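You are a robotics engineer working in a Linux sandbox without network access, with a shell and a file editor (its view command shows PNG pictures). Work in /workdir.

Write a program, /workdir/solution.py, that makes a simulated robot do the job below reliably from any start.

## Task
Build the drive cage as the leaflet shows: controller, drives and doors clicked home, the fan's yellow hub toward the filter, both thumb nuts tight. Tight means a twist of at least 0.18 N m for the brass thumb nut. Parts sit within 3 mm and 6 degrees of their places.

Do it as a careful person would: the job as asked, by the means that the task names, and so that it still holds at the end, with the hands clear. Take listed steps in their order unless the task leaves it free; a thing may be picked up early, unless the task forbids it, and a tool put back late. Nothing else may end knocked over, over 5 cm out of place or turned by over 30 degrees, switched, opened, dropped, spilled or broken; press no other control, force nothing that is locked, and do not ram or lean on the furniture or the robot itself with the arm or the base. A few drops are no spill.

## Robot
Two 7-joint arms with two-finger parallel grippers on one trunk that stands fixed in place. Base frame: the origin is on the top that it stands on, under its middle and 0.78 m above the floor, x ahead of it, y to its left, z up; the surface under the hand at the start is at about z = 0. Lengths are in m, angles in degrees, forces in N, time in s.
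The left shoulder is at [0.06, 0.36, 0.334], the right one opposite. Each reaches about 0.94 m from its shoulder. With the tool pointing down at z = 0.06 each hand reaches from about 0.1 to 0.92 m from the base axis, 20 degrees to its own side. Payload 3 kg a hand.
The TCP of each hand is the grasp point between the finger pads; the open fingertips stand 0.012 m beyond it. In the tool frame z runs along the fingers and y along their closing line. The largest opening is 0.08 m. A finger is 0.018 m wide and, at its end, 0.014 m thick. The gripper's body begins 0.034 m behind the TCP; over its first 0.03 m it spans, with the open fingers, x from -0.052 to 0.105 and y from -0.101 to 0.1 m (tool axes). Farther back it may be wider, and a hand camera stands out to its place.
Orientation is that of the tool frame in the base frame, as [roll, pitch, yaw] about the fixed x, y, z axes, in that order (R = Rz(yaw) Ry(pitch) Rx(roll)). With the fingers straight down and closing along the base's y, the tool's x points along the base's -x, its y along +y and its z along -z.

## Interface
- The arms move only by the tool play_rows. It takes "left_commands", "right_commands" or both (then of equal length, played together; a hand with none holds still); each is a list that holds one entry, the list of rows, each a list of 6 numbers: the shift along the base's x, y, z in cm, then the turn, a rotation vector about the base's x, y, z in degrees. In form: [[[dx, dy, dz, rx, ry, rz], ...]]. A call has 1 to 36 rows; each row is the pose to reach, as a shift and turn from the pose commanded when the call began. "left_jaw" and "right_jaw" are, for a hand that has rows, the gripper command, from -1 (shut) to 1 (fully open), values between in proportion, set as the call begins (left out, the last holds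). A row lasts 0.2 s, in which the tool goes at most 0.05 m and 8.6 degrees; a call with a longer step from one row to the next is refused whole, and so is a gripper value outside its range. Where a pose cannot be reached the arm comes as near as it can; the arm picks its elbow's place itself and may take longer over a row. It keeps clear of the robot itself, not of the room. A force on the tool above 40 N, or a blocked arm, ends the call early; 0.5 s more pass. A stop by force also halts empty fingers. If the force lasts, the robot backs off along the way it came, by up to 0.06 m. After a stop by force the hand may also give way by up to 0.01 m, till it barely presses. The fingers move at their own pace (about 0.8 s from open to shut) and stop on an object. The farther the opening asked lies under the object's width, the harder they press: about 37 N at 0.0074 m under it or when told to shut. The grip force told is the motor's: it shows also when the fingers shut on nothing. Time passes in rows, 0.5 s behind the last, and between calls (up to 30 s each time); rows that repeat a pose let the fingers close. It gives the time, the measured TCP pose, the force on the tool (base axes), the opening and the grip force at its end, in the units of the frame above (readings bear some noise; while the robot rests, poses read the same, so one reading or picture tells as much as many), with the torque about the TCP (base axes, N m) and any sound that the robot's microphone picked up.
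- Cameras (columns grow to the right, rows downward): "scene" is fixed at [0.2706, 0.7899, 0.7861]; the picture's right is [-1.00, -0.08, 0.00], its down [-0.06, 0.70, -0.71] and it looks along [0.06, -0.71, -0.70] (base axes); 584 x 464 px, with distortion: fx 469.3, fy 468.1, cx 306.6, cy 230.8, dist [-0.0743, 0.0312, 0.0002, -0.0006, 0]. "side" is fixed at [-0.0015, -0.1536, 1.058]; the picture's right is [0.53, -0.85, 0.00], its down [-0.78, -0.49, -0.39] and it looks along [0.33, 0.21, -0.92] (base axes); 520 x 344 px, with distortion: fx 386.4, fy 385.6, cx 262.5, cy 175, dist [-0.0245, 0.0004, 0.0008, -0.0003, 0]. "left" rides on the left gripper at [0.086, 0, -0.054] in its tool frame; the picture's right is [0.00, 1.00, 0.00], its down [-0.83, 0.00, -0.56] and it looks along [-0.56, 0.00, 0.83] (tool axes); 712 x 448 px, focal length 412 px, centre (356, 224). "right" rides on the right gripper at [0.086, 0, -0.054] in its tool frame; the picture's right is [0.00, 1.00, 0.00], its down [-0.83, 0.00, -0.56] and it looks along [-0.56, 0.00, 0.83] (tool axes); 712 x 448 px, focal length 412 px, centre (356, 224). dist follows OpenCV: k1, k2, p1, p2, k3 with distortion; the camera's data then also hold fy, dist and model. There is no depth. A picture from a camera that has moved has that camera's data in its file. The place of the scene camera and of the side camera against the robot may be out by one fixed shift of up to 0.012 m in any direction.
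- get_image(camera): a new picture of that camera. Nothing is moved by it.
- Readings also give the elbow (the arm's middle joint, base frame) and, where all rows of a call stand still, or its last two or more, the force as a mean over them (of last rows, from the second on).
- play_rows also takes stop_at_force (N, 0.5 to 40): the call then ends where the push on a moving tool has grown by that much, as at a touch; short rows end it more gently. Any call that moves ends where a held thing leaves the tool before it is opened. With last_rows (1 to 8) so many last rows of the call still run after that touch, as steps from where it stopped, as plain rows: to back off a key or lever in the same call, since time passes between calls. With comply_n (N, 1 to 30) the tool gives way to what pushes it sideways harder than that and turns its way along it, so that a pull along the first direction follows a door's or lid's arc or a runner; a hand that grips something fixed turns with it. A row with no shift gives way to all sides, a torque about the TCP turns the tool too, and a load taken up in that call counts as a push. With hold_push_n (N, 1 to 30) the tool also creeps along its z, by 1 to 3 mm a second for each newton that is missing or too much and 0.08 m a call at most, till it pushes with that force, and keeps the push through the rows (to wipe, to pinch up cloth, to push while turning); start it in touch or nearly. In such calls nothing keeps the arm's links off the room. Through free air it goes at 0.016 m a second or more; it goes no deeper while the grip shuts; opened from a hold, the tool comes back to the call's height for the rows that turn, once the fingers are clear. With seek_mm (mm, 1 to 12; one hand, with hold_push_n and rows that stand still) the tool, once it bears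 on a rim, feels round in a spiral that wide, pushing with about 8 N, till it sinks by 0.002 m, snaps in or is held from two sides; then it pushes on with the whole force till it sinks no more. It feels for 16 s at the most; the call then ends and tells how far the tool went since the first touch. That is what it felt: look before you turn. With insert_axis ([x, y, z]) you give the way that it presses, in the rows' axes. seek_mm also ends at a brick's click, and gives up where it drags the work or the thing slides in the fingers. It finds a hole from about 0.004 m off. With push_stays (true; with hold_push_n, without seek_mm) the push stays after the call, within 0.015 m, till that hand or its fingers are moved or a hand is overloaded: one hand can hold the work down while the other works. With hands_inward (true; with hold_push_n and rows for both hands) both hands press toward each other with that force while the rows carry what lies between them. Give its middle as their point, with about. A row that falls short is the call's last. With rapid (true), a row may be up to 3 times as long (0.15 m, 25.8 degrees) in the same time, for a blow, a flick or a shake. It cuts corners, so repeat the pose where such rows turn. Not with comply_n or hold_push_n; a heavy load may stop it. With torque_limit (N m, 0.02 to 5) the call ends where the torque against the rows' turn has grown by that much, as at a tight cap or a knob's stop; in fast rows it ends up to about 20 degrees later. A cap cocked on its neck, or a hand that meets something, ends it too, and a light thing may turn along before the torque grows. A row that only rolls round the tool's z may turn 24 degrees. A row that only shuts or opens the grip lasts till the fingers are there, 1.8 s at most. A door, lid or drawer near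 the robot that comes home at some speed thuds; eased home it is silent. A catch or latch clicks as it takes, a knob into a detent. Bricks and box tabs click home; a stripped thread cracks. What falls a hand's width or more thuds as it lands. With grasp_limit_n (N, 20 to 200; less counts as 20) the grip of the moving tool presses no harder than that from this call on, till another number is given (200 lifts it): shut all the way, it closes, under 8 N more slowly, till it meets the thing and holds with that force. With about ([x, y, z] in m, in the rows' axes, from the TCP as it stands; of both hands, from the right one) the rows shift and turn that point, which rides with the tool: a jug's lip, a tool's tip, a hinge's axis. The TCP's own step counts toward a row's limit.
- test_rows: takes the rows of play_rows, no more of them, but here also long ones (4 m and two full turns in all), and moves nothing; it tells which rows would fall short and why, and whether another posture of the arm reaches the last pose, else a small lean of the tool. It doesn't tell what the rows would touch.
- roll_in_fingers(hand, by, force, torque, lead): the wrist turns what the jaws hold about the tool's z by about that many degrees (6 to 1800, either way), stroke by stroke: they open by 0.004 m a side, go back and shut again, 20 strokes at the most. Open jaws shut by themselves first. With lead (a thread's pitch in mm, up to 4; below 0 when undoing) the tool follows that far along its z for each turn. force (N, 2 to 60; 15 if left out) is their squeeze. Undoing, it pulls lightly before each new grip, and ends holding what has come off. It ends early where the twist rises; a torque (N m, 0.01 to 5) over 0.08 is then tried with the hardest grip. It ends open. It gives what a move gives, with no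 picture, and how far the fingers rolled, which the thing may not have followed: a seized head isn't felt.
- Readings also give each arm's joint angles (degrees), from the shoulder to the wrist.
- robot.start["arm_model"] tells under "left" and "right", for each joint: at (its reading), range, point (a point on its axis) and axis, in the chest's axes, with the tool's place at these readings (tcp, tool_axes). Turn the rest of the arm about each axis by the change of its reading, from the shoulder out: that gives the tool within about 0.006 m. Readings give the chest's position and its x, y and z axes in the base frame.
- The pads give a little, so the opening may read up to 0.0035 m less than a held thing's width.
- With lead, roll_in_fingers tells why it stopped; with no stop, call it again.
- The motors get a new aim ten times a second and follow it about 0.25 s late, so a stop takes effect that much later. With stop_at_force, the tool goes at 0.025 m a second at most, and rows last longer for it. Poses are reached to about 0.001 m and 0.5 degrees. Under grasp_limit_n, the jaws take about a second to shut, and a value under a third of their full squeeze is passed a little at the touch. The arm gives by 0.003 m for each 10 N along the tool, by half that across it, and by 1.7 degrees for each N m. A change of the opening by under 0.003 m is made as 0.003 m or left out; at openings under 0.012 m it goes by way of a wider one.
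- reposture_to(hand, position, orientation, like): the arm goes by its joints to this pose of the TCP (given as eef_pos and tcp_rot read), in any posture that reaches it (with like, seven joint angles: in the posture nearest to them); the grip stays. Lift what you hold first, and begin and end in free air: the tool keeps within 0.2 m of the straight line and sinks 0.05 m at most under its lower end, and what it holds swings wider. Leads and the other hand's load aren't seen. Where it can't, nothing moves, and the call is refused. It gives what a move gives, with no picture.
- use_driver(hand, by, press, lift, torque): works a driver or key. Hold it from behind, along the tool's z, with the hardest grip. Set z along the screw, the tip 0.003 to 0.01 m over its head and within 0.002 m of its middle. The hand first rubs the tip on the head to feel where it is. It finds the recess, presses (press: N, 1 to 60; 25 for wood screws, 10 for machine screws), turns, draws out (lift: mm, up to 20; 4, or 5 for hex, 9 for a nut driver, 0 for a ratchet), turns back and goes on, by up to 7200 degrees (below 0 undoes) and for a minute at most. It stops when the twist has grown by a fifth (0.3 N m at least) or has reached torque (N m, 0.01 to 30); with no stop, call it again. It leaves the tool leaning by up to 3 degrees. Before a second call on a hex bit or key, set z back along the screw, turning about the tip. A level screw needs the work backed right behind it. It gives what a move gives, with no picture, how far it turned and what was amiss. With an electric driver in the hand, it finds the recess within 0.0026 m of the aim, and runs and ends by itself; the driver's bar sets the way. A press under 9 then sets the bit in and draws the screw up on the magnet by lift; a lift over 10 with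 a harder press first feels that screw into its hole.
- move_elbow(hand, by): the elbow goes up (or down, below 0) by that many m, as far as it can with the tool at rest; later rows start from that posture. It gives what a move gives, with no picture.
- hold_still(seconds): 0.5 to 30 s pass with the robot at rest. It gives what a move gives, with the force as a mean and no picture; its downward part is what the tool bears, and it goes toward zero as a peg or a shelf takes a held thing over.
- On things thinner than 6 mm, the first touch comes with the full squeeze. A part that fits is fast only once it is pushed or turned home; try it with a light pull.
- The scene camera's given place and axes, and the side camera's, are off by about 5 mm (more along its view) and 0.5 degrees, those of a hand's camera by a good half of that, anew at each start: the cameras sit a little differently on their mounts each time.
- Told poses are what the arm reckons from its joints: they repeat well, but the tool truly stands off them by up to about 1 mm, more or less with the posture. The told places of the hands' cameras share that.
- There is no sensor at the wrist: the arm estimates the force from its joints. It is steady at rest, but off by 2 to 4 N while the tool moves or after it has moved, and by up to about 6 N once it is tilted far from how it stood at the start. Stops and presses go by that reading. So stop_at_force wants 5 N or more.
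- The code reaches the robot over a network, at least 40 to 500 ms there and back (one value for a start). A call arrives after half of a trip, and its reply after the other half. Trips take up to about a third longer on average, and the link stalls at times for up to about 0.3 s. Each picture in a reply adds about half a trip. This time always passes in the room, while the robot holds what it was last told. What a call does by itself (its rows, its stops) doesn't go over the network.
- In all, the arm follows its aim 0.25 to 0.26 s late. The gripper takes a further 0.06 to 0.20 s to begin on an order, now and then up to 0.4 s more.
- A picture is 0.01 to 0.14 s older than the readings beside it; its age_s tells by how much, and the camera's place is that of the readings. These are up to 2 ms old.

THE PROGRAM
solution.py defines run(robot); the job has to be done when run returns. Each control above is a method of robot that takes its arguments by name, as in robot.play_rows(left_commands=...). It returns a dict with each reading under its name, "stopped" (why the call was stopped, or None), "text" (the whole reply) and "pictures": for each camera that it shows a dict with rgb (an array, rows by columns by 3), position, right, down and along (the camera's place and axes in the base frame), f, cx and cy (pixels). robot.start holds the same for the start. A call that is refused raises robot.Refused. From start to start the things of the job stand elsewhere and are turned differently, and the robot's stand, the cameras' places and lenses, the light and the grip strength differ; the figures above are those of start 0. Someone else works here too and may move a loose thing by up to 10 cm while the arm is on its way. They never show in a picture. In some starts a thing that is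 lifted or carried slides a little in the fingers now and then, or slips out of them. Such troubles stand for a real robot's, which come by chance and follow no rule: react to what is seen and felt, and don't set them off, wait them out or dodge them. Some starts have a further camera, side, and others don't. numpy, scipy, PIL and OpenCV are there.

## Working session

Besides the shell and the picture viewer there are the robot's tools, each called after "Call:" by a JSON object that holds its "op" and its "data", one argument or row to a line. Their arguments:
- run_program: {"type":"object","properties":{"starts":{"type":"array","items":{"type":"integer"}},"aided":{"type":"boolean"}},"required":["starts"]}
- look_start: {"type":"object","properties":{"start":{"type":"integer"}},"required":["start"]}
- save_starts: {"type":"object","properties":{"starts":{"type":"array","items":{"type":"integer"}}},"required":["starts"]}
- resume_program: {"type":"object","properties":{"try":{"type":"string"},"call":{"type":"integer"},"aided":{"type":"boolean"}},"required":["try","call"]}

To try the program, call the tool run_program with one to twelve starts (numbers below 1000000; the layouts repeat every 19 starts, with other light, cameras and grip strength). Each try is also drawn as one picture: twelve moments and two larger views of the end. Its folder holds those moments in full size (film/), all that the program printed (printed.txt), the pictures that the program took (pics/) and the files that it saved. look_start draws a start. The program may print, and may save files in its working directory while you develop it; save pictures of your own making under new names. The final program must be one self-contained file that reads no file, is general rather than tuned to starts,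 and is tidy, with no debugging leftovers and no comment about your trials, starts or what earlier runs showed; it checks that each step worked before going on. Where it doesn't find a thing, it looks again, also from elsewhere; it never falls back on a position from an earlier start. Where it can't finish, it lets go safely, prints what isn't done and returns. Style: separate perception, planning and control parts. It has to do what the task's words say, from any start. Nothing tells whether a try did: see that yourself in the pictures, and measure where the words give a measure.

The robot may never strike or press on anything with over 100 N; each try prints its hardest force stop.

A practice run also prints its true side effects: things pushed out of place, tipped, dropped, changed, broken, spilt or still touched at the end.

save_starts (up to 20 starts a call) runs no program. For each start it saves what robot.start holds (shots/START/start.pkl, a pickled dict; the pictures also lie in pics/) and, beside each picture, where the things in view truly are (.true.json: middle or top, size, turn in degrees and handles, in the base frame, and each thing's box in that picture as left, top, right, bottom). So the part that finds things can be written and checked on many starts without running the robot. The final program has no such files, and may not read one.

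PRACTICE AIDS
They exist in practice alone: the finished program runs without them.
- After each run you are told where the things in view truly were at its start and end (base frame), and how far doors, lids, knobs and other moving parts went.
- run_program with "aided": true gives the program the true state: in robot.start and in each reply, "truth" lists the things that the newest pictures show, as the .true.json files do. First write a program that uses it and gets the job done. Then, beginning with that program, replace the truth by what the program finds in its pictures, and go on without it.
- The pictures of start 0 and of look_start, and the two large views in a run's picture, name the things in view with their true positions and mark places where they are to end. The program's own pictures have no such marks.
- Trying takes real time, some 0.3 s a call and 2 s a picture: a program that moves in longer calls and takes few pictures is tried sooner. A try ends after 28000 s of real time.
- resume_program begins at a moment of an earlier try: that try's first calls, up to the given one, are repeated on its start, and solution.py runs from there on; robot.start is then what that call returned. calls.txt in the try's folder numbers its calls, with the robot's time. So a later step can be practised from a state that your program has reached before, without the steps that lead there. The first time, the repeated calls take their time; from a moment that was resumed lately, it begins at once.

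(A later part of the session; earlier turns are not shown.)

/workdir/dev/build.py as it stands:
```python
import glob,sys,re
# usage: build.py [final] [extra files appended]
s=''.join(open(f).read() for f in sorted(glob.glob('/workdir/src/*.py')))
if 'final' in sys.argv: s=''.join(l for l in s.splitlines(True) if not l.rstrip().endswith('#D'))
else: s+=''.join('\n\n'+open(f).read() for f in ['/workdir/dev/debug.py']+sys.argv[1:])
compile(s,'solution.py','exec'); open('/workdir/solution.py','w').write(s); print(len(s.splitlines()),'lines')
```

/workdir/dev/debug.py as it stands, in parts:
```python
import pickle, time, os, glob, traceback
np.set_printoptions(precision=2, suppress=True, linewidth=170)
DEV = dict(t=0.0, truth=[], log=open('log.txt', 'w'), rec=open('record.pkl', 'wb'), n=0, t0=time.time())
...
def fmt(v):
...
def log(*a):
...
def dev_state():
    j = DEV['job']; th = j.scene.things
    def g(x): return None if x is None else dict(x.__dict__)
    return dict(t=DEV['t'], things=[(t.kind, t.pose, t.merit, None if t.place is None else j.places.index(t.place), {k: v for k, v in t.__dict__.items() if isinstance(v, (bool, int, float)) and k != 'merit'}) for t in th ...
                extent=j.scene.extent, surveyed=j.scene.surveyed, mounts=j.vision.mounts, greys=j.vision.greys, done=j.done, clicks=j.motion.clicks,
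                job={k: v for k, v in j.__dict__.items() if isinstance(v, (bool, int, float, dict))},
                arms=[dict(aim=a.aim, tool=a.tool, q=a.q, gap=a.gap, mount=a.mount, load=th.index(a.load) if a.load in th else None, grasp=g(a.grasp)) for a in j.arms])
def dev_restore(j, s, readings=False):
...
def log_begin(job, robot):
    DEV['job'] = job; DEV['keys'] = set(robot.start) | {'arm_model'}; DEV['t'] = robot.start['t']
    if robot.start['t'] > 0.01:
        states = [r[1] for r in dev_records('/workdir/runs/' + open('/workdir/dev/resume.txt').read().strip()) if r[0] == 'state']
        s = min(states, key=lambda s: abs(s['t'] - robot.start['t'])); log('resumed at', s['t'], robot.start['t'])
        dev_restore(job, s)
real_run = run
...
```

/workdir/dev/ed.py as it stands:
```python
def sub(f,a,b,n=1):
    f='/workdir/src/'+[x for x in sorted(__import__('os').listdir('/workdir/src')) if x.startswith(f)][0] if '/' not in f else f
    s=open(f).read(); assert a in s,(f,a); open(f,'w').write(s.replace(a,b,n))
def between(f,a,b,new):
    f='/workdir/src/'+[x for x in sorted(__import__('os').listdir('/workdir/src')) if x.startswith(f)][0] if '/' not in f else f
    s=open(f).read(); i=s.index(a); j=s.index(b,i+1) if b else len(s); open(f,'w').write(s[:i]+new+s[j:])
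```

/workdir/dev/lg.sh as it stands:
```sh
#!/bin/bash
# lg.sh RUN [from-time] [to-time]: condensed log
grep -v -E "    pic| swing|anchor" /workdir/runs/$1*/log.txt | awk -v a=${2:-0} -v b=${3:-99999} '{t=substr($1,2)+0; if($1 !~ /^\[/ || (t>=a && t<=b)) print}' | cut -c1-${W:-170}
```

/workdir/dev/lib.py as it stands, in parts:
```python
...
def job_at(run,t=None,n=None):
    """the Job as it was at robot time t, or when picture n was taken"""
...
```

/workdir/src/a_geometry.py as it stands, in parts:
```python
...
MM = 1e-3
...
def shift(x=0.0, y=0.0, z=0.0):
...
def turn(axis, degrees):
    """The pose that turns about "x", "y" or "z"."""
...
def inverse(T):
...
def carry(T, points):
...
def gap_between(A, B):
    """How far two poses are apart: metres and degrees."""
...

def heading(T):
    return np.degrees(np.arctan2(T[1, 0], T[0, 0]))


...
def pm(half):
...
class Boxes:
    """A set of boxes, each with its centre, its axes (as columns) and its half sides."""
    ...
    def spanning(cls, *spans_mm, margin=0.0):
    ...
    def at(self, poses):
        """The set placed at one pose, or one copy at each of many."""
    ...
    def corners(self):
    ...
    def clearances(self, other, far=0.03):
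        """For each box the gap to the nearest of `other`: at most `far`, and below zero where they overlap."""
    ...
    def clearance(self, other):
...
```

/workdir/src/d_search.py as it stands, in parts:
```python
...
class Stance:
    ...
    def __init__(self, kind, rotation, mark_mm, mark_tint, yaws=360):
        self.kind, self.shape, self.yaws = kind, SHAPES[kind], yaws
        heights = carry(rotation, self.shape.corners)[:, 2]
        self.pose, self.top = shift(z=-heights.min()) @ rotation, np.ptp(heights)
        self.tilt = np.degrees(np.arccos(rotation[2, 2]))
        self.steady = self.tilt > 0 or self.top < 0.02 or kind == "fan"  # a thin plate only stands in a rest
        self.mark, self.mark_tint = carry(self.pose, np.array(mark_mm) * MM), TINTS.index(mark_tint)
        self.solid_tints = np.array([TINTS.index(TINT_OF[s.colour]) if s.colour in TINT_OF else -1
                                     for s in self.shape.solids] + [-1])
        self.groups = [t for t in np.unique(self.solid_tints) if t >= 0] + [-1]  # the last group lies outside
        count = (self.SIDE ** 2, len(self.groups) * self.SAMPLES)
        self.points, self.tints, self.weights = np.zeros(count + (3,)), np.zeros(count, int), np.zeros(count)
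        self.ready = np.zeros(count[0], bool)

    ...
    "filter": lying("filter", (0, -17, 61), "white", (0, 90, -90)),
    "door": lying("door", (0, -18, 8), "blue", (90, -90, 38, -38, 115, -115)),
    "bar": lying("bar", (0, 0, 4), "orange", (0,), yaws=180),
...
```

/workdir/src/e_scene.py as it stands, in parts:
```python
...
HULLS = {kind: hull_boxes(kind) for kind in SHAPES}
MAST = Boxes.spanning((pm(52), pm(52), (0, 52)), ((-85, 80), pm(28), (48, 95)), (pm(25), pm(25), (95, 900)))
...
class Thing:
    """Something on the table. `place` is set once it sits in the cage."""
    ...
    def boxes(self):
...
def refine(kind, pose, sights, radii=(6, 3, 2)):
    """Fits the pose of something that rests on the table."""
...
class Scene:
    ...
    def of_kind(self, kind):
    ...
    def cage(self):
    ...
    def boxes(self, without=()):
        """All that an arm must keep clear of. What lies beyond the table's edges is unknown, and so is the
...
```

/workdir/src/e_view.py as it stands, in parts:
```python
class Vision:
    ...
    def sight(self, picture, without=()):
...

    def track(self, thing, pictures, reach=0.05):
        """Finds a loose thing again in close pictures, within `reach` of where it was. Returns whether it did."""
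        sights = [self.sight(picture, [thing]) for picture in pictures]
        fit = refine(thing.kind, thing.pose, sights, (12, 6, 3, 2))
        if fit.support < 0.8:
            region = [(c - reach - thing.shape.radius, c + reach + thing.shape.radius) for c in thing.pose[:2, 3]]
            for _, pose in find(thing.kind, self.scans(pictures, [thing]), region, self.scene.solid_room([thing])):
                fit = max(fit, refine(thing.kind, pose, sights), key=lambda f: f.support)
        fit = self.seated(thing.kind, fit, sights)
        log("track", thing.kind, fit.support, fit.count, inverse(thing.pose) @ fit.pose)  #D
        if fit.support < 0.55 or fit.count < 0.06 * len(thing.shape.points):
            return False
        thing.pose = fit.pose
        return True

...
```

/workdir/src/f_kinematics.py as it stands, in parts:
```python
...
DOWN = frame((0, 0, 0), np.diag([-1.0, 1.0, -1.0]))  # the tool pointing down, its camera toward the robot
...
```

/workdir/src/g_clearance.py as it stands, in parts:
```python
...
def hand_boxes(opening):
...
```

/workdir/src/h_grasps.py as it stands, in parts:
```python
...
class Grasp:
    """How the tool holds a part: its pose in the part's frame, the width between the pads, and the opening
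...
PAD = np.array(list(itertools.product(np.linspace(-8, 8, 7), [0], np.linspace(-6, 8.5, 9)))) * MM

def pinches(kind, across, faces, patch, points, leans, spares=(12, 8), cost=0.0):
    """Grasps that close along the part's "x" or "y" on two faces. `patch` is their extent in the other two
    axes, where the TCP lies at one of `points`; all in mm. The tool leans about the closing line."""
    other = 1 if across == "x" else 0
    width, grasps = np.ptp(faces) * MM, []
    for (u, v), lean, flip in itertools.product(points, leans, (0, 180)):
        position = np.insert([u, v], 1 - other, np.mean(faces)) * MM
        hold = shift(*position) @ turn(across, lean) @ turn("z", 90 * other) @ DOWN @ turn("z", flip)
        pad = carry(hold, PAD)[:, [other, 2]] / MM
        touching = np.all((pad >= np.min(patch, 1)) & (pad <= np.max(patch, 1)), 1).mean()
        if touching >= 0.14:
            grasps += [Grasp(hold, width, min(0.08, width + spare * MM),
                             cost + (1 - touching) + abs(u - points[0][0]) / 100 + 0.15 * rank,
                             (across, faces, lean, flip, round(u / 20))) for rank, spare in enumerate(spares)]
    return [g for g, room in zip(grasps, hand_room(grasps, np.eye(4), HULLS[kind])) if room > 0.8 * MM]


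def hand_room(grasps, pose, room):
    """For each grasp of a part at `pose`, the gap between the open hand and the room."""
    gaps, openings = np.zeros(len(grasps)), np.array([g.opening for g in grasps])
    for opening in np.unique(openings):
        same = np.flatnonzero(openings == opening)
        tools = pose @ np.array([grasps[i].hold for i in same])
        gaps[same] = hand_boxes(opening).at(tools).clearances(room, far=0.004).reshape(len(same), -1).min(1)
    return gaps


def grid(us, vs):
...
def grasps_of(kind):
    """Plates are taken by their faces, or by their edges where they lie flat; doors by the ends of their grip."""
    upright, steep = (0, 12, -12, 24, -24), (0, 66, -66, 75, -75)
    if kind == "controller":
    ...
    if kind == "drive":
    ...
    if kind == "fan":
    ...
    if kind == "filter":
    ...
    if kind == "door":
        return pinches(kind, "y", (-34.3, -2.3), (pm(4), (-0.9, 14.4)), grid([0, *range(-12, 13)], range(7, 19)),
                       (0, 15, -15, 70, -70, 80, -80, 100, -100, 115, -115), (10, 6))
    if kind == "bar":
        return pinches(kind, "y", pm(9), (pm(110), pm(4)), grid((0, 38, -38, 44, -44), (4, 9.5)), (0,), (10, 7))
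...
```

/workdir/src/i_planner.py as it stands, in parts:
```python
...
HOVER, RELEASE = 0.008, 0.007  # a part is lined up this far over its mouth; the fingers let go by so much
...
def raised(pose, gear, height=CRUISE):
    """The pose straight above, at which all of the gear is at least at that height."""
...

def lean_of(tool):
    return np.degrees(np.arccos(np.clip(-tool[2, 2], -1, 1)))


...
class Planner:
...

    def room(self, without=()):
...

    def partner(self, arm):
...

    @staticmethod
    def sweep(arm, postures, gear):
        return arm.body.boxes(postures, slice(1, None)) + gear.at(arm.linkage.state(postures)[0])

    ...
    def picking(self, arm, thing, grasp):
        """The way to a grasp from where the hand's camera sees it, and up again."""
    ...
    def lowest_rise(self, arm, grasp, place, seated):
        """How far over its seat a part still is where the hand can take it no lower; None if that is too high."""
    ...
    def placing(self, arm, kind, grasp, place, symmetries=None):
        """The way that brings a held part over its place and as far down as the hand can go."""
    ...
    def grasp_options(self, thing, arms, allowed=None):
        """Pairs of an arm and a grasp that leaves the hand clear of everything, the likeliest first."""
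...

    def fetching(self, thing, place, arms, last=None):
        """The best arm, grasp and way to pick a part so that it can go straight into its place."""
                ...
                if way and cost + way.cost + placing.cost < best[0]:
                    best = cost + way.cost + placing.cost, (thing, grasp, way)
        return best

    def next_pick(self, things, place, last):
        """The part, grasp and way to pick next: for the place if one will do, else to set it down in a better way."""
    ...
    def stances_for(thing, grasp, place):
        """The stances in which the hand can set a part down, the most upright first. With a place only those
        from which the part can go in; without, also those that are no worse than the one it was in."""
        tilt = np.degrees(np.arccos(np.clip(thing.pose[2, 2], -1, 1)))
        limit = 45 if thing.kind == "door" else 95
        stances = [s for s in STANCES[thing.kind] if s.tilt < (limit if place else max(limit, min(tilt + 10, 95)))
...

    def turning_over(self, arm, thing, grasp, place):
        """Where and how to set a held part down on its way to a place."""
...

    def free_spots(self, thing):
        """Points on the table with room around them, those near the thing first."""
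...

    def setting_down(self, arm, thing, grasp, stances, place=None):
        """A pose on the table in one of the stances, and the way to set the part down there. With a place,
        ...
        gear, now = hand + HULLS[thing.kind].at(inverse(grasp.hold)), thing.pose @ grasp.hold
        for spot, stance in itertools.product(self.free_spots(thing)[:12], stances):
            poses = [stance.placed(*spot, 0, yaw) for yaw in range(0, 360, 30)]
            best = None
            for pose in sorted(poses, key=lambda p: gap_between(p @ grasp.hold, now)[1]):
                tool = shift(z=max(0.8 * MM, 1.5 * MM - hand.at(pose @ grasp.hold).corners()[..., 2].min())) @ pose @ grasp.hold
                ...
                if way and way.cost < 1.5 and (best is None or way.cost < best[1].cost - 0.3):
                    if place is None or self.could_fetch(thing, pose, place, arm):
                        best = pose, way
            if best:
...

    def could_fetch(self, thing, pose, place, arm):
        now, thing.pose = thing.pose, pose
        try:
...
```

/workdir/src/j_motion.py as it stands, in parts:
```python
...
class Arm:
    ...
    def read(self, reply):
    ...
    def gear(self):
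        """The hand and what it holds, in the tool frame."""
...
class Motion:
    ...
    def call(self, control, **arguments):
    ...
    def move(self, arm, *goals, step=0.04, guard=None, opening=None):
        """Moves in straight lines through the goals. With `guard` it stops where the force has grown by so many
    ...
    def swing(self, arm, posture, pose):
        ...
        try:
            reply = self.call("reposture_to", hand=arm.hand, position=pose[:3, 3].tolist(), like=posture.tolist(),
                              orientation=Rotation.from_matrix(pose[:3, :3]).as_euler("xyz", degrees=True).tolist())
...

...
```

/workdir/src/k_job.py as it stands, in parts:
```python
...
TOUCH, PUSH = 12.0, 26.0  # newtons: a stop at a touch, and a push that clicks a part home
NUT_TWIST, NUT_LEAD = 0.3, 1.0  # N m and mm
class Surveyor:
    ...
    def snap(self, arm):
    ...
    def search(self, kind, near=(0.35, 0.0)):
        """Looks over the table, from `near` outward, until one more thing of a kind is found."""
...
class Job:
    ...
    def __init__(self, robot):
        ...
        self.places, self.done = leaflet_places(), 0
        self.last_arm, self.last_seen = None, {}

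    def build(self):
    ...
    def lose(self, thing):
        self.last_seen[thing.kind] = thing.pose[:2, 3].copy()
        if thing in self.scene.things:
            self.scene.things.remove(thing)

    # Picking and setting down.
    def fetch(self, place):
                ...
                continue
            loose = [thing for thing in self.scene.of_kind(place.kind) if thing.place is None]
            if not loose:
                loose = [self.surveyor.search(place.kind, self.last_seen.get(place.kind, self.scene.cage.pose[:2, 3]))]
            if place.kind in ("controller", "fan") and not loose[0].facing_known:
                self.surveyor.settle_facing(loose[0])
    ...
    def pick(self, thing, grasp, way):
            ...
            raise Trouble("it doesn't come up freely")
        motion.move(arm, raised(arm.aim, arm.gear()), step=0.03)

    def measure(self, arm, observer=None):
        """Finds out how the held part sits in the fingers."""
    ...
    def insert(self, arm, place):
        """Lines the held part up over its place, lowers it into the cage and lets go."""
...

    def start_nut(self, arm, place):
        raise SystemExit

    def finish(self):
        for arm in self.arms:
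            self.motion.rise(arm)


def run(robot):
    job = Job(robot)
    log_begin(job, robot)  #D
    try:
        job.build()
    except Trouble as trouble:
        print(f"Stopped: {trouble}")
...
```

View /workdir/runs/019_start0/film.png

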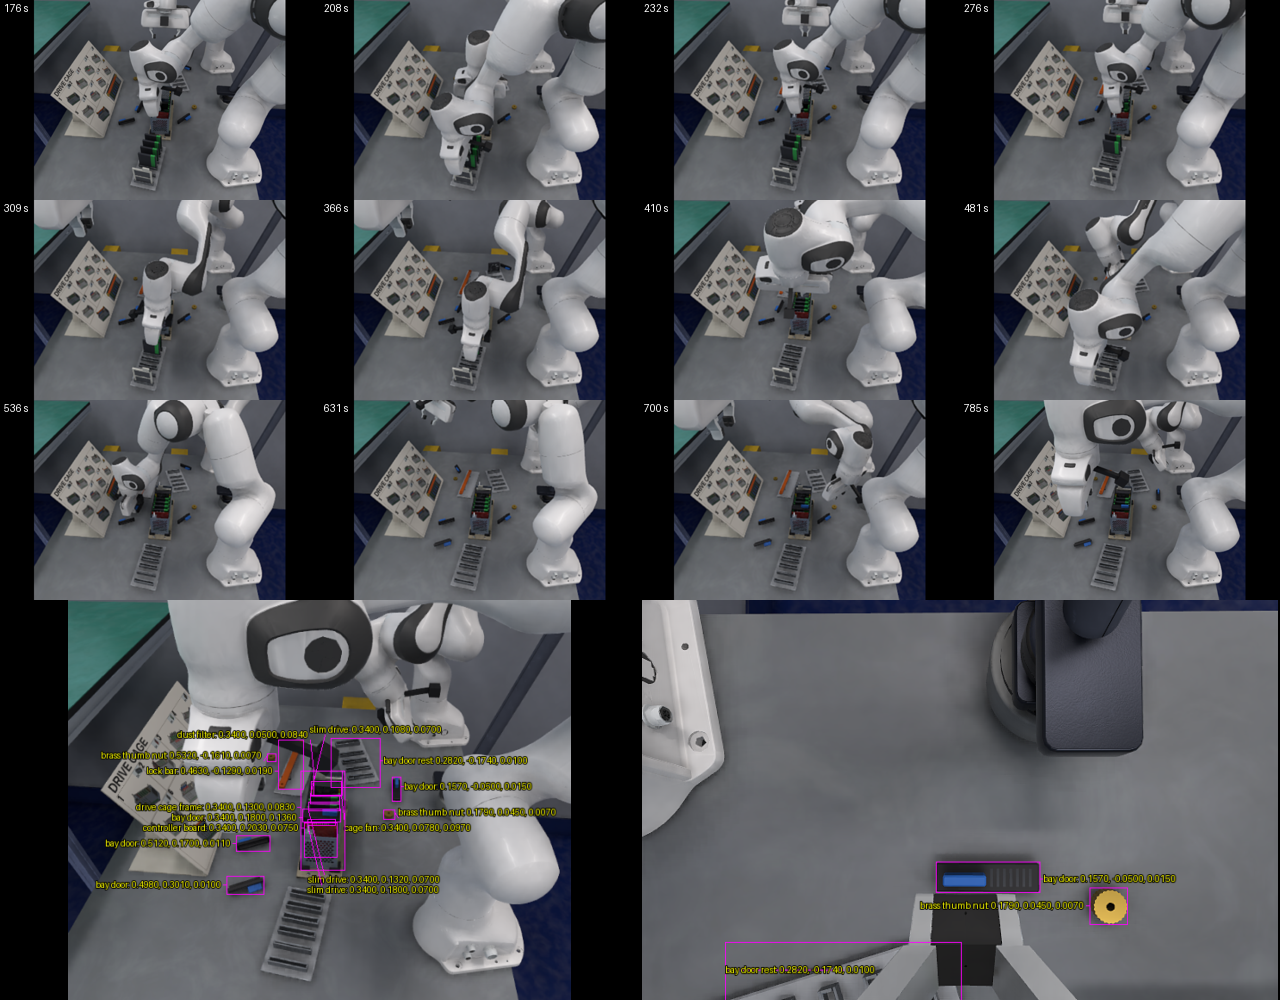

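```bash
cd /workdir && cat > /tmp/t.py <<'EOF'
exec(open('/workdir/dev/lib.py').read())
j=job_at('019',766); P=j.planner; L,R=j.arms; place=j.places[8]
for t in j.scene.things: 
    if t.place is None: print(t.kind,fmt(t.pose))
d=[t for t in j.scene.of_kind('door') if t.place is None][0]
for c,arm,g in P.grasp_options(d,j.arms):
    w=P.picking(arm,d,g); st=P.stances_for(d,g,place)
    print('%.2f'%c,arm.hand,fmt(g.hold),g.opening,'lean %.0f'%lean_of(d.pose@g.hold),w and '%.2f'%w.cost,[round(s.tilt) for s in st],[round(s.tilt) for s in P.stances_for(d,g,None)])
# which grasps can be placed
for pl in j.places[7:11]:
  seen={}
  for g in grasps_of('door'):
    if abs(g.family[2])<50 and g.opening>.04:
        r=P.lowest_rise(L,g,pl,j.scene.cage.pose@pl.pose)
        if r is not None: seen.setdefault(g.family[2:4],[]).append(tuple(np.round(g.hold[[0,2],3]*1e3).astype(int).tolist()))
  print(pl.pose[0,3],{k:(len(v),min(x[1] for x in v)) for k,v in seen.items()})
print(P.free_spots(d)[:14])
EOF
OMP_NUM_THREADS=1 python3 /tmp/t.py
```

```text
cage <339.9 130.5 -0.5|-0.0 0.0 -89.9>
leaflet <694.4 67.2 0.2|-0.0 0.0 -88.9>
bar <463.5 -127.5 18.7|0.6 -0.1 84.1>
door <512.5 171.2 10.7|175.9 -88.7 -60.1>
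nut <180.0 45.6 6.3|0.4 -3.4 7.3>
nut <532.3 -159.4 6.4|1.8 1.4 -5.2>
drive rest <367.1 390.3 -0.4|-0.0 0.1 -96.9>
fan rest <282.5 -172.0 -1.1|0.0 0.0 -72.7>
bar rest <443.7 -125.1 -1.2|-0.0 0.0 -95.9>
-0.05 {(0, 0): (102, 13), (0, 180): (102, 13), (15, 0): (61, 14), (15, 180): (61, 14), (-15, 0): (61, 14), (-15, 180): (61, 14)}
-0.026000000000000002 {(0, 0): (102, 13), (0, 180): (102, 13), (15, 0): (63, 14), (15, 180): (63, 14), (-15, 0): (60, 14), (-15, 180): (60, 14)}
-0.002 {(0, 0): (102, 13), (0, 180): (102, 13), (15, 0): (63, 14), (15, 180): (63, 14), (-15, 0): (63, 14), (-15, 180): (63, 14)}
0.022 {(0, 0): (102, 13), (0, 180): (102, 13), (15, 0): (63, 14), (15, 180): (63, 14), (-15, 0): (63, 14), (-15, 180): (63, 14)}
[array([0.51, 0.16]), array([0.51, 0.25]), array([0.51, 0.07]), array([0.54, 0.4 ]), array([0.63, 0.4 ]), array([0.72, 0.4 ]), array([0.57, 0.49]), array([0.48, 0.34]), array([0.66, 0.49]), array([0.18, 0.16]), array([0.21, 0.25]), array([0.24, 0.34]), array([ 0.66, -0.26]), array([0.24, 0.43])]
```

```bash
cd /workdir && cat > /tmp/t.py <<'EOF'
exec(open('/workdir/dev/lib.py').read())
j=job_at('019',766); P=j.planner; L,R=j.arms; place=j.places[8]
d=[t for t in j.scene.of_kind('door') if t.place is None][0]
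gs=[g for g in grasps_of('door') if lean_of(d.pose@g.hold)<48]
gaps=hand_room(gs,d.pose,P.room([d]))
best={}
for g,x in zip(gs,gaps):
    if x>best.get(g.family[2:4],(-9,))[0]: best[g.family[2:4]]=(x,g)
for k,(x,g) in best.items():
    T=d.pose@g.hold; H=hand_boxes(g.opening).at(T)
    print(k,'%.1f'%(x*1e3),fmt(T),{t.kind:np.round(H.clearances(t.boxes())*1e3).astype(int).tolist()[:7] for t in j.scene.things if t is not d and H.clearance(t.boxes())<.003})
lf=j.scene.of_kind('leaflet')[0]; print(HULLS['leaflet'].corners()[0]*1e3); print(carry(lf.pose,lf.shape.corners)*1e3)
EOF
OMP_NUM_THREADS=1 python3 /tmp/t.py
```

```text
(80, 0) -21.1 <534.0 168.1 19.4|179.9 11.3 -64.2> {'leaflet': [-21, -14, 10, 30, 12, 30, 30]}
(80, 180) -21.1 <534.0 168.1 19.4|-179.9 -11.3 115.8> {'leaflet': [-21, -14, 10, 30, 30, 30, 30]}
(70, 0) -25.7 <534.4 167.2 19.4|179.9 21.3 -64.2> {'leaflet': [-26, -22, -1, 30, 1, 27, 29]}
(70, 180) -25.7 <534.4 167.2 19.4|-179.9 -21.3 115.8> {'leaflet': [-26, -22, -1, 30, 30, 30, 29]}
(100, 0) -11.8 <533.1 169.8 20.4|179.9 -8.7 -64.2> {'leaflet': [-12, 0, 29, 30, 30, 30, 30]}
(100, 180) -11.8 <533.1 169.8 20.4|-179.9 8.7 115.8> {'leaflet': [-12, 0, 29, 30, 30, 30, 30]}
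(115, 0) -7.1 <534.0 168.0 20.4|179.9 -23.7 -64.1> {'leaflet': [-7, 8, 30, 30, 30, 30, 30]}
(115, 180) -7.1 <534.0 168.0 20.4|-179.9 23.7 115.9> {'leaflet': [-7, 8, 30, 30, 30, 30, 30]}
[[ 212.    -66.61  -14.27]
 [ 212.     77.5   252.26]
 [ 212.    -96.52    1.9 ]
 [ 212.     47.6   268.44]
 [-212.    -66.61  -14.27]
 [-212.     77.5   252.26]
 [-212.    -96.52    1.9 ]
 [-212.     47.6   268.44]]
[[ 597.5   275.37    0.21]
 [ 605.38 -144.55    0.2 ]
 [ 600.5   275.43    0.21]
 [ 608.38 -144.5     0.2 ]
 [ 743.55  278.1   265.17]
 [ 751.42 -141.83  265.16]
 [ 740.55  278.04  265.17]
 [ 748.42 -141.88  265.16]]
```

```bash
cd /workdir && python3 - <<'EOF'
import sys; sys.path.insert(0,'dev')
from ed import *
between('h_','def pinches(','def hand_room','''def pinches(kind, across, faces, patch, points, leans, spares=(12, 8), cost=0.0):
    """Grasps that close along the part's "x", "y" or "z" on two faces. `patch` is their extent in the other two
    axes, where the TCP lies at one of `points`; all in mm. The tool leans about the closing line."""
    axis, width, grasps = "xyz".index(across), np.ptp(faces) * MM, []
    upright = (turn("z", 90), np.eye(4), turn("x", 90))[axis] @ DOWN
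    for (u, v), lean, flip in itertools.product(points, leans, (0, 180)):
        hold = shift(*np.insert([u, v], axis, np.mean(faces)) * MM) @ turn(across, lean) @ upright @ turn("z", flip)
        pad = np.delete(carry(hold, PAD), axis, 1) / MM
        touching = np.all((pad >= np.min(patch, 1)) & (pad <= np.max(patch, 1)), 1).mean()
        if touching >= 0.14:
            grasps += [Grasp(hold, width, min(0.08, width + spare * MM),
                             cost + (1 - touching) + abs(u - points[0][0]) / 100 + 0.15 * rank,
                             (across, faces, lean, flip, round(u / 20))) for rank, spare in enumerate(spares)]
    return [g for g, room in zip(grasps, hand_room(grasps, np.eye(4), HULLS[kind])) if room > 0.8 * MM]


''')
sub('h_','''        return pinches(kind, "y", (-34.3, -2.3), (pm(4), (-0.9, 14.4)), grid([0, *range(-12, 13)], range(7, 19)),
                       (0, 15, -15, 70, -70, 80, -80, 100, -100, 115, -115), (10, 6))
''','''        return (pinches(kind, "y", (-34.3, -2.3), (pm(4), (-0.9, 14.4)), grid([0, *range(-12, 13)], range(7, 19)),
                        (0, 15, -15, 70, -70, 80, -80, 100, -100, 115, -115), (10, 6))
                + pinches(kind, "z", (-14.5, 14.4), (pm(4), (-34, -2)), grid([0, *range(-9, 10)], (-12,)),
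                          (90, -90, 65, -65, 115, -115), (12, 8), 1.0))
''')
sub('d_','(90, -90, 38, -38, 115, -115)','(90, -90, 35, -35, 115, -115, 0)')
sub('d_','''        self.steady = self.tilt > 0 or self.top < 0.02 or kind == "fan"  # a thin plate only stands in a rest
''','''        self.steady = self.tilt > 0 or kind in ("fan", "bar", "nut")  # the others topple easily when upright
''')
between('e_view','    def track(self','    @staticmethod\n    def seated','''    def track(self, thing, pictures):
        """Fits a loose thing anew in close pictures. Returns whether it is still there."""
        sights = [self.sight(picture, [thing]) for picture in pictures]
        fit = refine(thing.kind, thing.pose, sights, (8, 4, 3, 2))
        for dx, dy, yaw in ((0, 0, 0), (4, 0, 0), (-4, 0, 0), (0, 4, 0), (0, -4, 0), (0, 0, 8), (0, 0, -8)):
            if fit.support < 0.7:
                guess = shift(dx * MM, dy * MM) @ thing.pose
                guess[:3, :3] = turn("z", yaw)[:3, :3] @ guess[:3, :3]
                other = refine(thing.kind, guess, sights, (14, 8, 4, 3, 2))
                fit = other if other.support > fit.support + 0.08 else fit
        fit = self.seated(thing.kind, fit, sights)
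        log("track", thing.kind, fit.support, fit.count, inverse(thing.pose) @ fit.pose)  #D
        if fit.support < 0.55 or fit.count < 25:
            return False
        thing.pose = fit.pose
        return True

''')
between('i_','    def free_spots(self','    def setting_down','''    def free_spots(self, arm, thing):
        """Points on the table with room around them, those that lie well for the arm first."""
        (near, far), (right, left) = self.scene.extent
        points = np.array(grid(np.arange(max(near, 0.15), far - 0.08, 0.03), np.arange(right + 0.08, left - 0.08, 0.03)))
        probes = Boxes.spanning((pm(1), pm(1), (2, 100))).at([shift(x, y) for x, y in points])
        things = sum((t.boxes() for t in self.scene.things if t is not thing), MAST)
        gaps = probes.clearances(sum((other.body.base for other in self.arms), things), far=0.12)
        costs = (np.linalg.norm(points - [0.48, 0.25 * arm.side], axis=1)
                 + 0.5 * np.linalg.norm(points - thing.pose[:2, 3], axis=1) - 3 * gaps)
        spots = []
        for index in np.argsort(costs):
            if gaps[index] > thing.shape.radius + 0.015 and all(np.linalg.norm(points[index] - s) > 0.07 for s in spots):
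                spots.append(points[index])
        return spots

''')
sub('i_','self.free_spots(thing)[:12]','self.free_spots(arm, thing)[:14]')
sub('i_','''            for pose in sorted(poses, key=lambda p: gap_between(p @ grasp.hold, now)[1]):''','''            for pose in sorted(poses, key=lambda p: gap_between(p @ grasp.hold, now)[1]):''')
sub('i_','''                    if place is None or self.could_fetch(thing, pose, place, arm):
''','''                    if self.could_take(thing, pose, place):
''')
between('i_','    def could_fetch',None,'''    def could_take(self, thing, pose, place):
        """Whether a part could be taken from a pose: for the place, or without one to be turned more upright."""
        now, thing.pose = thing.pose, pose
        try:
            if place:
                return self.fetching(thing, place, self.arms, enough=np.inf)[1] is not None
            return any(self.picking(arm, thing, grasp) for _, arm, grasp in self.grasp_options(thing, self.arms)
                       if any(s.tilt < tilt_of(pose) - 10 for s in self.stances_for(thing, grasp, None)))
        finally:
            thing.pose = now
''')
sub('i_','def fetching(self, thing, place, arms, last=None):','def fetching(self, thing, place, arms, last=None, enough=0.0):')
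sub('i_','''                    best = cost + way.cost + placing.cost, (thing, grasp, way)
''','''                    best = cost + way.cost + placing.cost, (thing, grasp, way)
                    if best[0] < enough:
                        break
''')
sub('i_','''        tilt = np.degrees(np.arccos(np.clip(thing.pose[2, 2], -1, 1)))
''','''        tilt = tilt_of(thing.pose)
''')
sub('i_','''def lean_of(tool):
    return np.degrees(np.arccos(np.clip(-tool[2, 2], -1, 1)))
''','''def lean_of(tool):
    return 180 - tilt_of(tool)
''')
sub('a_','''def heading(T):''','''def tilt_of(T):
    return np.degrees(np.arccos(np.clip(T[2, 2], -1, 1)))


def heading(T):''')
sub('d_','self.tilt = np.degrees(np.arccos(rotation[2, 2]))','self.tilt = tilt_of(rotation)')
sub('k_','''        motion.move(arm, raised(arm.aim, arm.gear()), step=0.03)
''','''        motion.move(arm, raised(arm.aim, arm.gear()), step=0.03)
        thing.upright_tilt = 0
'''.replace("        thing.upright_tilt = 0\n",""))
sub('k_','''            loose = [thing for thing in self.scene.of_kind(place.kind) if thing.place is None]
            if not loose:
                loose = [self.surveyor.search(place.kind, self.last_seen.get(place.kind, self.scene.cage.pose[:2, 3]))]
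''','''            while self.lost:
                self.surveyor.search(*self.lost[0])
                self.lost.pop(0)
            loose = [thing for thing in self.scene.of_kind(place.kind) if thing.place is None]
''')
sub('k_','self.last_arm, self.last_seen = None, {}','self.last_arm, self.lost = None, []')
sub('k_','''        self.last_seen[thing.kind] = thing.pose[:2, 3].copy()
        if thing in self.scene.things:
            self.scene.things.remove(thing)
''','''        self.lost.append((thing.kind, thing.pose[:2, 3].copy()))
        self.scene.things.remove(thing)
''')
between('k_','    def start_nut','    def finish','''    def start_nut(self, arm, place):
        motion, thing = self.motion, arm.load
        seated = self.scene.cage.pose @ place.pose
        motion.move(arm, shift(z=-HOVER - 0.005) @ arm.aim, step=0.002, guard=TOUCH)
        log(" nut down", (thing.pose[2, 3] - seated[2, 3]) / MM, arm.force)  #D
        self.measure(arm, self.planner.partner(arm))
        for k in range(5):
            reply = motion.call("roll_in_fingers", hand=arm.hand, by=720, force=15, torque=NUT_TWIST, lead=NUT_LEAD)
            log(" nut roll", (thing.pose[2, 3] - seated[2, 3]) / MM, arm.force, arm.gap, arm.tool, reply[arm.hand + "_torque"])  #D
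            self.surveyor.snap(self.planner.partner(arm))
            log(DEV['truth'] and [t for t in DEV['truth'] if 'nut' in t['name']])  #D
        raise SystemExit

''')
EOF
sed -i "s/isinstance(v, (bool, int, float, dict))}/isinstance(v, (bool, int, float, dict)) or k == 'lost'}/" dev/debug.py
cat > /tmp/t.py <<'EOF'
exec(open('/workdir/dev/lib.py').read())
j=job_at('019',766); P=j.planner; L,R=j.arms; place=j.places[8]
d=[t for t in j.scene.of_kind('door') if t.place is None][0]
t=time.time(); thing,g,w=P.next_pick([d],place,None); print(w.arm.hand,fmt(g.hold),time.time()-t)
t=time.time(); pose,way=P.turning_over(w.arm,d,g,place); print(fmt(pose),time.time()-t); d.pose=pose
t=time.time(); thing,g,w=P.next_pick([d],place,None); print(w.arm.hand,fmt(g.hold),time.time()-t)
t=time.time(); pose,way=P.turning_over(w.arm,d,g,place); print(fmt(pose),time.time()-t); d.pose=pose
t=time.time(); thing,g,w=P.next_pick([d],place,None); print(w.arm.hand,fmt(g.hold),time.time()-t)
for pl in j.places[7:11]:
    x=Thing('door',j.scene.cage.pose@pl.pose); x.place=pl; j.scene.things.append(x)
for pl in j.places[11:]:
    t=time.time(); thing,g,w=P.next_pick([x for x in j.scene.of_kind(pl.kind) if not x.place],pl,None); print(pl.kind,w.arm.hand,fmt(g.hold),time.time()-t)
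    thing.pose=j.scene.cage.pose@pl.pose; thing.place=pl
EOF
OMP_NUM_THREADS=1 python3 /tmp/t.py
```

```text
left <5.0 -12.0 0.0|-90.0 -0.0 90.0> 1.4534056186676025
<480.0 250.0 11.0|120.0 -90.0 0.0> 0.3272833824157715
left <5.0 -18.0 12.0|180.0 -80.0 180.0> 0.6947054862976074
<480.0 250.0 13.9|0.0 -35.0 90.0> 0.2815287113189697
left <-4.0 -18.0 13.0|180.0 0.0 0.0> 0.3511848449707031
bar right <-38.0 0.0 4.0|180.0 0.0 180.0> 0.1403827667236328
nut right <0.0 0.0 10.0|180.0 0.0 180.0> 2.0211095809936523
nut left <0.0 0.0 10.0|180.0 0.0 60.0> 1.6478054523468018<sys>:0: UserWarning: Gimbal lock detected. Setting third angle to zero since it is not possible to uniquely determine all angles.
```

```bash
cd /workdir && python3 - <<'EOF'
import sys; sys.path.insert(0,'dev')
from ed import *
sub('j_','''            reply = self.call("reposture_to", hand=arm.hand, position=pose[:3, 3].tolist(), like=posture.tolist(),''','''            reply = self.call("reposture_to", hand=arm.hand, position=pose[:3, 3].tolist(), like=posture.tolist(),''')
sub('/workdir/dev/debug.py','np.set_printoptions(','import warnings; warnings.filterwarnings("ignore", message="Gimbal")\nnp.set_printoptions(')
sub('/workdir/dev/debug.py','''        dev_restore(job, s)''','''        dev_restore(job, s)''')
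EOF
cat > dev/rs.sh <<'EOF'
#!/bin/bash
# rs.sh RUN TIME: prepare a resume; prints the calls near that time
d=$(basename /workdir/runs/$1*); echo $d > /workdir/dev/resume.txt; python3 /workdir/dev/build.py $3; echo $d; awk -v t=$2 '$2>t-3 && $2<t+3' /workdir/runs/$d/calls.txt
EOF
chmod +x dev/rs.sh; dev/rs.sh 019 465
```

```text
2226 lines
019_start0
271 462.6 s play_rows
272 463.7 s play_rows
273 464.9 s play_rows
274 464.9 s get_image
275 465.3 s get_image
276 466.9 s play_rows
```

Call:
{"op": "resume_program", "data": {
  "try": "019_start0",
  "call": 273,
  "aided": true
}}

```text
start 0: the program ran to its end; ended at 885 s after 233 calls; force stops 1, the hardest at 40 N; side effects: none; picture: runs/020_start0/film.png
truly, at the start (base frame, m): cage fan middle [0.305, -0.248, 0.043], turned -73.0 degrees; dust filter middle [0.377, 0.466, 0.072], turned -97.0 degrees; lock bar middle [0.463, -0.129, 0.019], turned -96.0 degrees; slim drive middle [0.358, 0.312, 0.058], turned -97.0 degrees; slim drive middle [0.362, 0.341, 0.058], turned -97.0 degrees; slim drive middle [0.365, 0.371, 0.058], turned -97.0 degrees; slim drive middle [0.369, 0.401, 0.058], turned -97.0 degrees; bay door middle [0.512, 0.17, 0.011], turned -63.0 degrees; bay door middle [0.229, 0.133, 0.011], turned 138.0 degrees; bay door middle [0.232, -0.307, 0.011], turned 63.0 degrees; bay door middle [0.466, 0.066, 0.011], turned -8.0 degrees; brass thumb nut middle [0.179, 0.045, 0.007], turned -82.0 degrees; brass thumb nut middle [0.532, -0.161, 0.007], turned -49.0 degrees; controller board middle [0.373, 0.43, 0.063], turned -97.0 degrees; drive cage leaflet middle [0.695, 0.067, 0.133], turned -89.0 degrees; lock bar rest middle [0.443, -0.127, 0.008], turned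 -96.0 degrees
truly, at the end (base frame, m): cage fan middle [0.34, 0.078, 0.097], turned -90.0 degrees; dust filter middle [0.341, 0.05, 0.084], turned -90.0 degrees; lock bar middle [0.463, -0.129, 0.019], turned -96.0 degrees; slim drive middle [0.34, 0.132, 0.07], turned -90.0 degrees; slim drive middle [0.34, 0.108, 0.07], turned -90.0 degrees; slim drive middle [0.34, 0.156, 0.07], turned -90.0 degrees; slim drive middle [0.34, 0.18, 0.07], turned -90.0 degrees; bay door middle [0.48, 0.217, 0.01], turned -114.0 degrees; bay door middle [0.34, 0.156, 0.136], turned -90.0 degrees; bay door middle [0.34, 0.132, 0.136], turned -90.0 degrees; bay door middle [0.34, 0.18, 0.136], turned -90.0 degrees; brass thumb nut middle [0.179, 0.045, 0.007], turned -82.0 degrees; brass thumb nut middle [0.532, -0.161, 0.007], turned -49.0 degrees; controller board middle [0.34, 0.203, 0.075], turned -90.0 degrees; drive cage frame middle [0.34, 0.13, 0.083], turned -90.0 degrees; drive rest middle [0.368, 0.389, 0.014], turned -97.0 degrees
door: the left arm was stopped: stopped in row 19 (left hand): the force on the tool passed its limit at 40 N (the readings are from after the stop); the commanded pose is now the measured one
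door: the left arm didn't get there: stopped (left hand): the held thing left the tool; the commanded pose is now the measured one
door: no hand can take a door
door: no hand can take a door
door: no hand can take a door
door: no hand can take a door
door: no hand can take a door
door: no hand can take a door
door: no hand can take a door
Stopped: the door doesn't go into its place
Not done: door, bar, nut, nut
real time 219 s, robot 885 s, 50 pictures
```

```bash
cd /workdir && W=200 dev/lg.sh 020 | grep -v -E "truth.*err \[[- ]*0\.[0-9]* *[- ]*0\.[0-9]* *[- ]*0\.[0-9]* *\]|track door 0.[89]|grip 31|held 0.[89]|observer" | head -90
```

```text
[465 70] resumed at 464.90 464.90
[465 70] === fill filter 80.00
[465 71] pick filter left <376.9 466.7 71.4|-0.6 -0.9 -96.8> hold <0.0 -17.0 58.0|-180.0 -12.0 -90.0> 0.02
[469 72] track filter 0.94 40 <0.2 -0.2 0.6|0.5 0.9 -0.1>
[472 73] track filter 0.61 70 <-0.1 -0.4 -0.0|-0.0 0.0 0.0>
[478 74]  grip 4.70 5.00 [2.1 0.2 0.4]
[489 80]  held 0.77 200 <0.3 0.4 -0.9|-0.2 -0.3 0.2>
[489 80]       truth filter err [-0.5 -0.7 -1. ] yaw -90.0 tilt 0
[493 82]  miss 1.45 <0.0 0.3 0.6|-0.7 0.1 -0.3>
[500 85]  lowered 4.84 5.00 [ 2.1 -1.1  1.1]
[504 88]  check 0.98 97 <-0.1 -0.6 -0.2|-1.3 0.1 0.2>
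[504 88] === fill door -50.00
[504 91] pick door left <466.9 67.4 10.8|178.9 -89.1 -8.6> hold <5.0 -18.0 12.0|180.0 -80.0 180.0> 0.04
[530 97]       truth door err [-1.5 -0.5 -0.1] yaw -14.0 tilt 90
[530 98] set down <480.0 250.0 13.9|0.0 -35.0 90.0>
[545 104] pick door left <480.0 250.0 13.9|0.0 -35.0 90.0> hold <-4.0 -18.0 13.0|180.0 0.0 0.0> 0.04
[550 105] track door 1.00 200 <-0.1 -0.3 0.0|-0.1 0.3 0.6>
[576 117]  held 0.74 143 <-0.1 0.4 -0.1|0.1 0.1 -0.3>
[576 117]       truth door err [-0.9  1.   0.2] yaw -89.0 tilt 2
[576 117]  miss 0.84 <-0.5 0.2 0.2|-0.0 0.3 -0.2>
[581 119]  lowered 2.40 0.00 [-0.9  1.9  3.6]
[593 121]    ! play_rows stopped in row 19 (left hand): the force on the tool passed its limit at 40 N (the readings are from after the stop); the commanded pose is now the measured one {'heard': 'sna
[594 121]    ! play_rows  {'stops so far': '1, the hardest at 40 N'} [ 0.6  1.7 -0.4] [-0.9  0.2  1.8]
[595 122]    ! play_rows  {'stops so far': '1, the hardest at 40 N'} [ 0.5  1.7 -0.3] [-0.9  0.2  1.8]
[595 122] === fill door -50.00
[595 123]  check 0.92 215 <-0.2 0.1 -0.1|-0.4 0.7 0.2>
[595 123] === fill door -26.00
[595 125] pick door right <229.4 133.8 11.6|117.8 -88.3 -161.7> hold <6.0 -18.0 12.0|180.0 -80.0 180.0> 0.04
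[599 125]    ! play_rows  {'stops so far': '1, the hardest at 40 N'} [ 0.7  1.6 -0.4] [-0.8  0.2  1.8]
[601 126]    ! reposture_to  {'stops so far': '1, the hardest at 40 N'} [ 2.5  0.2 -0.9] [-1.   0.3  1.9]
[603 126]    ! reposture_to  {'stops so far': '1, the hardest at 40 N'} [ 1.8 -0.4 -0.6] [-0.9  0.3  1.8]
[605 127]    ! reposture_to  {'stops so far': '1, the hardest at 40 N'} [ 1.9 -1.1 -0.2] [-0.1  0.5  1.2]
[606 127]    ! play_rows  {'stops so far': '1, the hardest at 40 N'} [ 2.  -1.1 -0.2] [-0.1  0.5  1.2]
[609 127]    ! reposture_to  {'stops so far': '1, the hardest at 40 N'} [ 1.8 -1.2 -0.3] [-1.   1.8  1. ]
[615 129]    ! play_rows  {'stops so far': '1, the hardest at 40 N'} [ 1.7 -0.9 -0.3] [-0.6  1.6  3.5]
[617 130]    ! play_rows  {'stops so far': '1, the hardest at 40 N'} [ 1.8 -1.1 -0.3] [-0.4  0.9  3.6]
[619 130]    ! play_rows  {'stops so far': '1, the hardest at 40 N'} [ 1.7 -1.  -0.3] [0.6 1.6 3.3]
[621 131]    ! play_rows  {'stops so far': '1, the hardest at 40 N'} [ 1.8 -1.1 -0.3] [0.4 1.4 3. ]
[622 131]    ! play_rows  {'stops so far': '1, the hardest at 40 N'} [ 1.8 -0.9 -0.3] [-1.   1.5  0.4]
[624 132]    ! play_rows  {'stops so far': '1, the hardest at 40 N'} [ 1.7 -1.  -0.3] [-0.9  1.2  1. ]
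[624 133] set down <450.0 -380.0 13.9|-0.0 -35.0 -30.0>
[627 134]    ! reposture_to  {'stops so far': '1, the hardest at 40 N'} [ 1.3 -0.1 -0.2] [-0.9  1.2  0.9]
[631 135]    ! reposture_to  {'stops so far': '1, the hardest at 40 N'} [ 1.6  0.  -0.1] [0.  0.9 1.8]
[634 136]    ! reposture_to  {'stops so far': '1, the hardest at 40 N'} [ 1.6  0.2 -0.4] [2.7 1.7 1.2]
[638 137]    ! play_rows  {'stops so far': '1, the hardest at 40 N'} [ 1.5  0.2 -0.3] [-0.3  1.8  3.9]
[640 138]    ! play_rows  {'stops so far': '1, the hardest at 40 N'} [ 1.5  0.2 -0.4] [0.5 2.2 3.4]
[641 138]    ! play_rows  {'stops so far': '1, the hardest at 40 N'} [ 1.5  0.3 -0.4] [0.4 2.2 3.4]
[643 138]    ! play_rows  {'stops so far': '1, the hardest at 40 N'} [ 1.5  0.3 -0.4] [-1.4  2.1  1.6]
[643 139] pick door left <450.0 -380.0 13.9|-0.0 -35.0 -30.0> hold <-2.0 -18.0 15.0|180.0 -15.0 180.0> 0.04
[645 140]    ! play_rows  {'stops so far': '1, the hardest at 40 N'} [ 1.5  0.2 -0.4] [-1.3  2.   1.7]
[647 140]    ! reposture_to  {'stops so far': '1, the hardest at 40 N'} [ 1.5  0.1 -0.5] [-0.3  2.   1.4]
[650 141]    ! reposture_to  {'stops so far': '1, the hardest at 40 N'} [-0.9  0.  -1. ] [-0.4  2.1  1.6]
[653 141]    ! reposture_to  {'stops so far': '1, the hardest at 40 N'} [-1.9  0.4 -1.2] [0.  1.7 1.3]
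[659 143]    ! play_rows  {'stops so far': '1, the hardest at 40 N'} [-0.8  1.3  0. ] [0.  1.8 1.3]
[662 143]    ! play_rows  {'stops so far': '1, the hardest at 40 N'} [-1.2  1.   0.8] [-0.1  1.8  1.2]
[663 144]    ! play_rows  {'stops so far': '1, the hardest at 40 N'} [0.3 0.9 1.2] [0.  1.7 1.2]
[665 144]    ! play_rows  {'stops so far': '1, the hardest at 40 N'} [0.  0.8 1.2] [-0.1  1.8  1.3]
[666 145]    ! play_rows  {'stops so far': '1, the hardest at 40 N'} [-1.   0.2 -1.6] [0.  1.8 1.1]
[668 145]    ! play_rows  {'stops so far': '1, the hardest at 40 N'} [-0.9 -0.3 -0.7] [-0.1  1.8  1.3]
[672 146]    ! reposture_to  {'stops so far': '1, the hardest at 40 N'} [ 1.6  1.5 -0.1] [-0.1  1.8  1.2]
[675 147]    ! reposture_to  {'stops so far': '1, the hardest at 40 N'} [ 1.6  1.2 -0.2] [0.9 0.6 2.3]
[675 148]  held 0.76 227 <-4.5 -1.0 -3.6|-0.6 17.8 0.1>
[677 149]    ! play_rows  {'stops so far': '1, the hardest at 40 N'} [ 0.8  0.5 -0.3] [0.6 1.2 2.1]
[680 150]    ! play_rows  {'stops so far': '1, the hardest at 40 N'} [ 1.4  0.1 -0.5] [0.6 1.1 2. ]
[680 151]  miss 1.35 <0.2 0.7 -0.4|-0.1 -1.3 -0.6>
[682 152]    ! play_rows  {'stops so far': '1, the hardest at 40 N'} [ 1.4  0.  -0.7] [0.4 1.  2.1]
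[683 152]    ! play_rows  {'stops so far': '1, the hardest at 40 N'} [0.4 1.4 3. ] [0.6 1.  2.1]
[683 152]  lowered 2.43 0.00 [0.4 1.4 3. ]
[684 152]    ! play_rows  {'stops so far': '1, the hardest at 40 N'} [-0.4  1.7  2.6] [0.7 1.1 1.9]
[685 153]    ! play_rows  {'stops so far': '1, the hardest at 40 N'} [ 0.4 -0.7 -1.8] [0.5 1.1 2. ]
[686 153]    ! play_rows  {'stops so far': '1, the hardest at 40 N'} [ 1.  -1.3 -1.4] [0.6 1.2 2.2]
[687 153]    ! play_rows  {'stops so far': '1, the hardest at 40 N'} [-0.3 -1.3 -1.8] [0.5 1.3 2.3]
[689 153]    ! play_rows  {'stops so far': '1, the hardest at 40 N'} [-0.5 -0.8 -0.8] [0.4 1.2 2.3]
[690 154]    ! play_rows  {'stops so far': '1, the hardest at 40 N'} [ 0.1 -1.4  0.4] [0.4 1.2 2.3]
[696 155]    ! play_rows stopped in row 23 (left hand): FORCE (line) {'heard': 'snap', 'stops so far': '1, the hardest at 40 N'} [-0.4  1.7 -0.1] [0.2 1.  2.5]
[696 155]  pressed -0.18 [-0.4  1.7 -0.1] 1
[697 155]    ! play_rows  {'stops so far': '1, the hardest at 40 N'} [ 2.   0.6 -1.5] [0.4 1.  2.5]
[698 155]    ! play_rows  {'stops so far': '1, the hardest at 40 N'} [ 2.2 -0.4 -1.4] [0.5 0.8 2.7]
[698 157]  check 0.89 168 <-0.4 0.2 -0.2|-0.5 0.1 -0.4>
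[698 157] === fill door -2.00
[698 158] pick door left <232.5 -306.4 8.8|-160.1 -88.2 41.5> hold <7.0 -18.0 15.0|180.0 -80.0 180.0> 0.04
[701 158]    ! play_rows  {'stops so far': '1, the hardest at 40 N'} [ 2.1 -0.4 -1.4] [0.5 0.9 2.6]
[704 159]    ! reposture_to  {'stops so far': '1, the hardest at 40 N'} [ 2.2 -0.3 -1.4] [0.  2.9 2.5]
[706 159]    ! reposture_to  {'stops so far': '1, the hardest at 40 N'} [ 1.3  0.3 -1. ] [0.2 2.1 2.4]
[712 161]    ! play_rows  {'stops so far': '1, the hardest at 40 N'} [ 1.1 -0.4 -1.2] [0.1 2.2 2.5]
[715 163]    ! play_rows  {'stops so far': '1, the hardest at 40 N'} [ 0.8 -0.6 -0.2] [0.3 2.2 2.5]
[716 163]    ! play_rows  {'stops so far': '1, the hardest at 40 N'} [ 2.4 -0.1 -0.6] [0.2 2.3 2.6]
[717 164]    ! play_rows  {'stops so far': '1, the hardest at 40 N'} [ 2.4 -0.1 -0.7] [0.5 2.2 2.6]
[719 164]    ! play_rows  {'stops so far': '1, the hardest at 40 N'} [ 1.7  1.8 -1.4] [0.2 2.3 2.4]
[721 165]    ! play_rows  {'stops so far': '1, the hardest at 40 N'} [ 1.3 -0.2 -1.5] [0.2 2.2 2.5]
```

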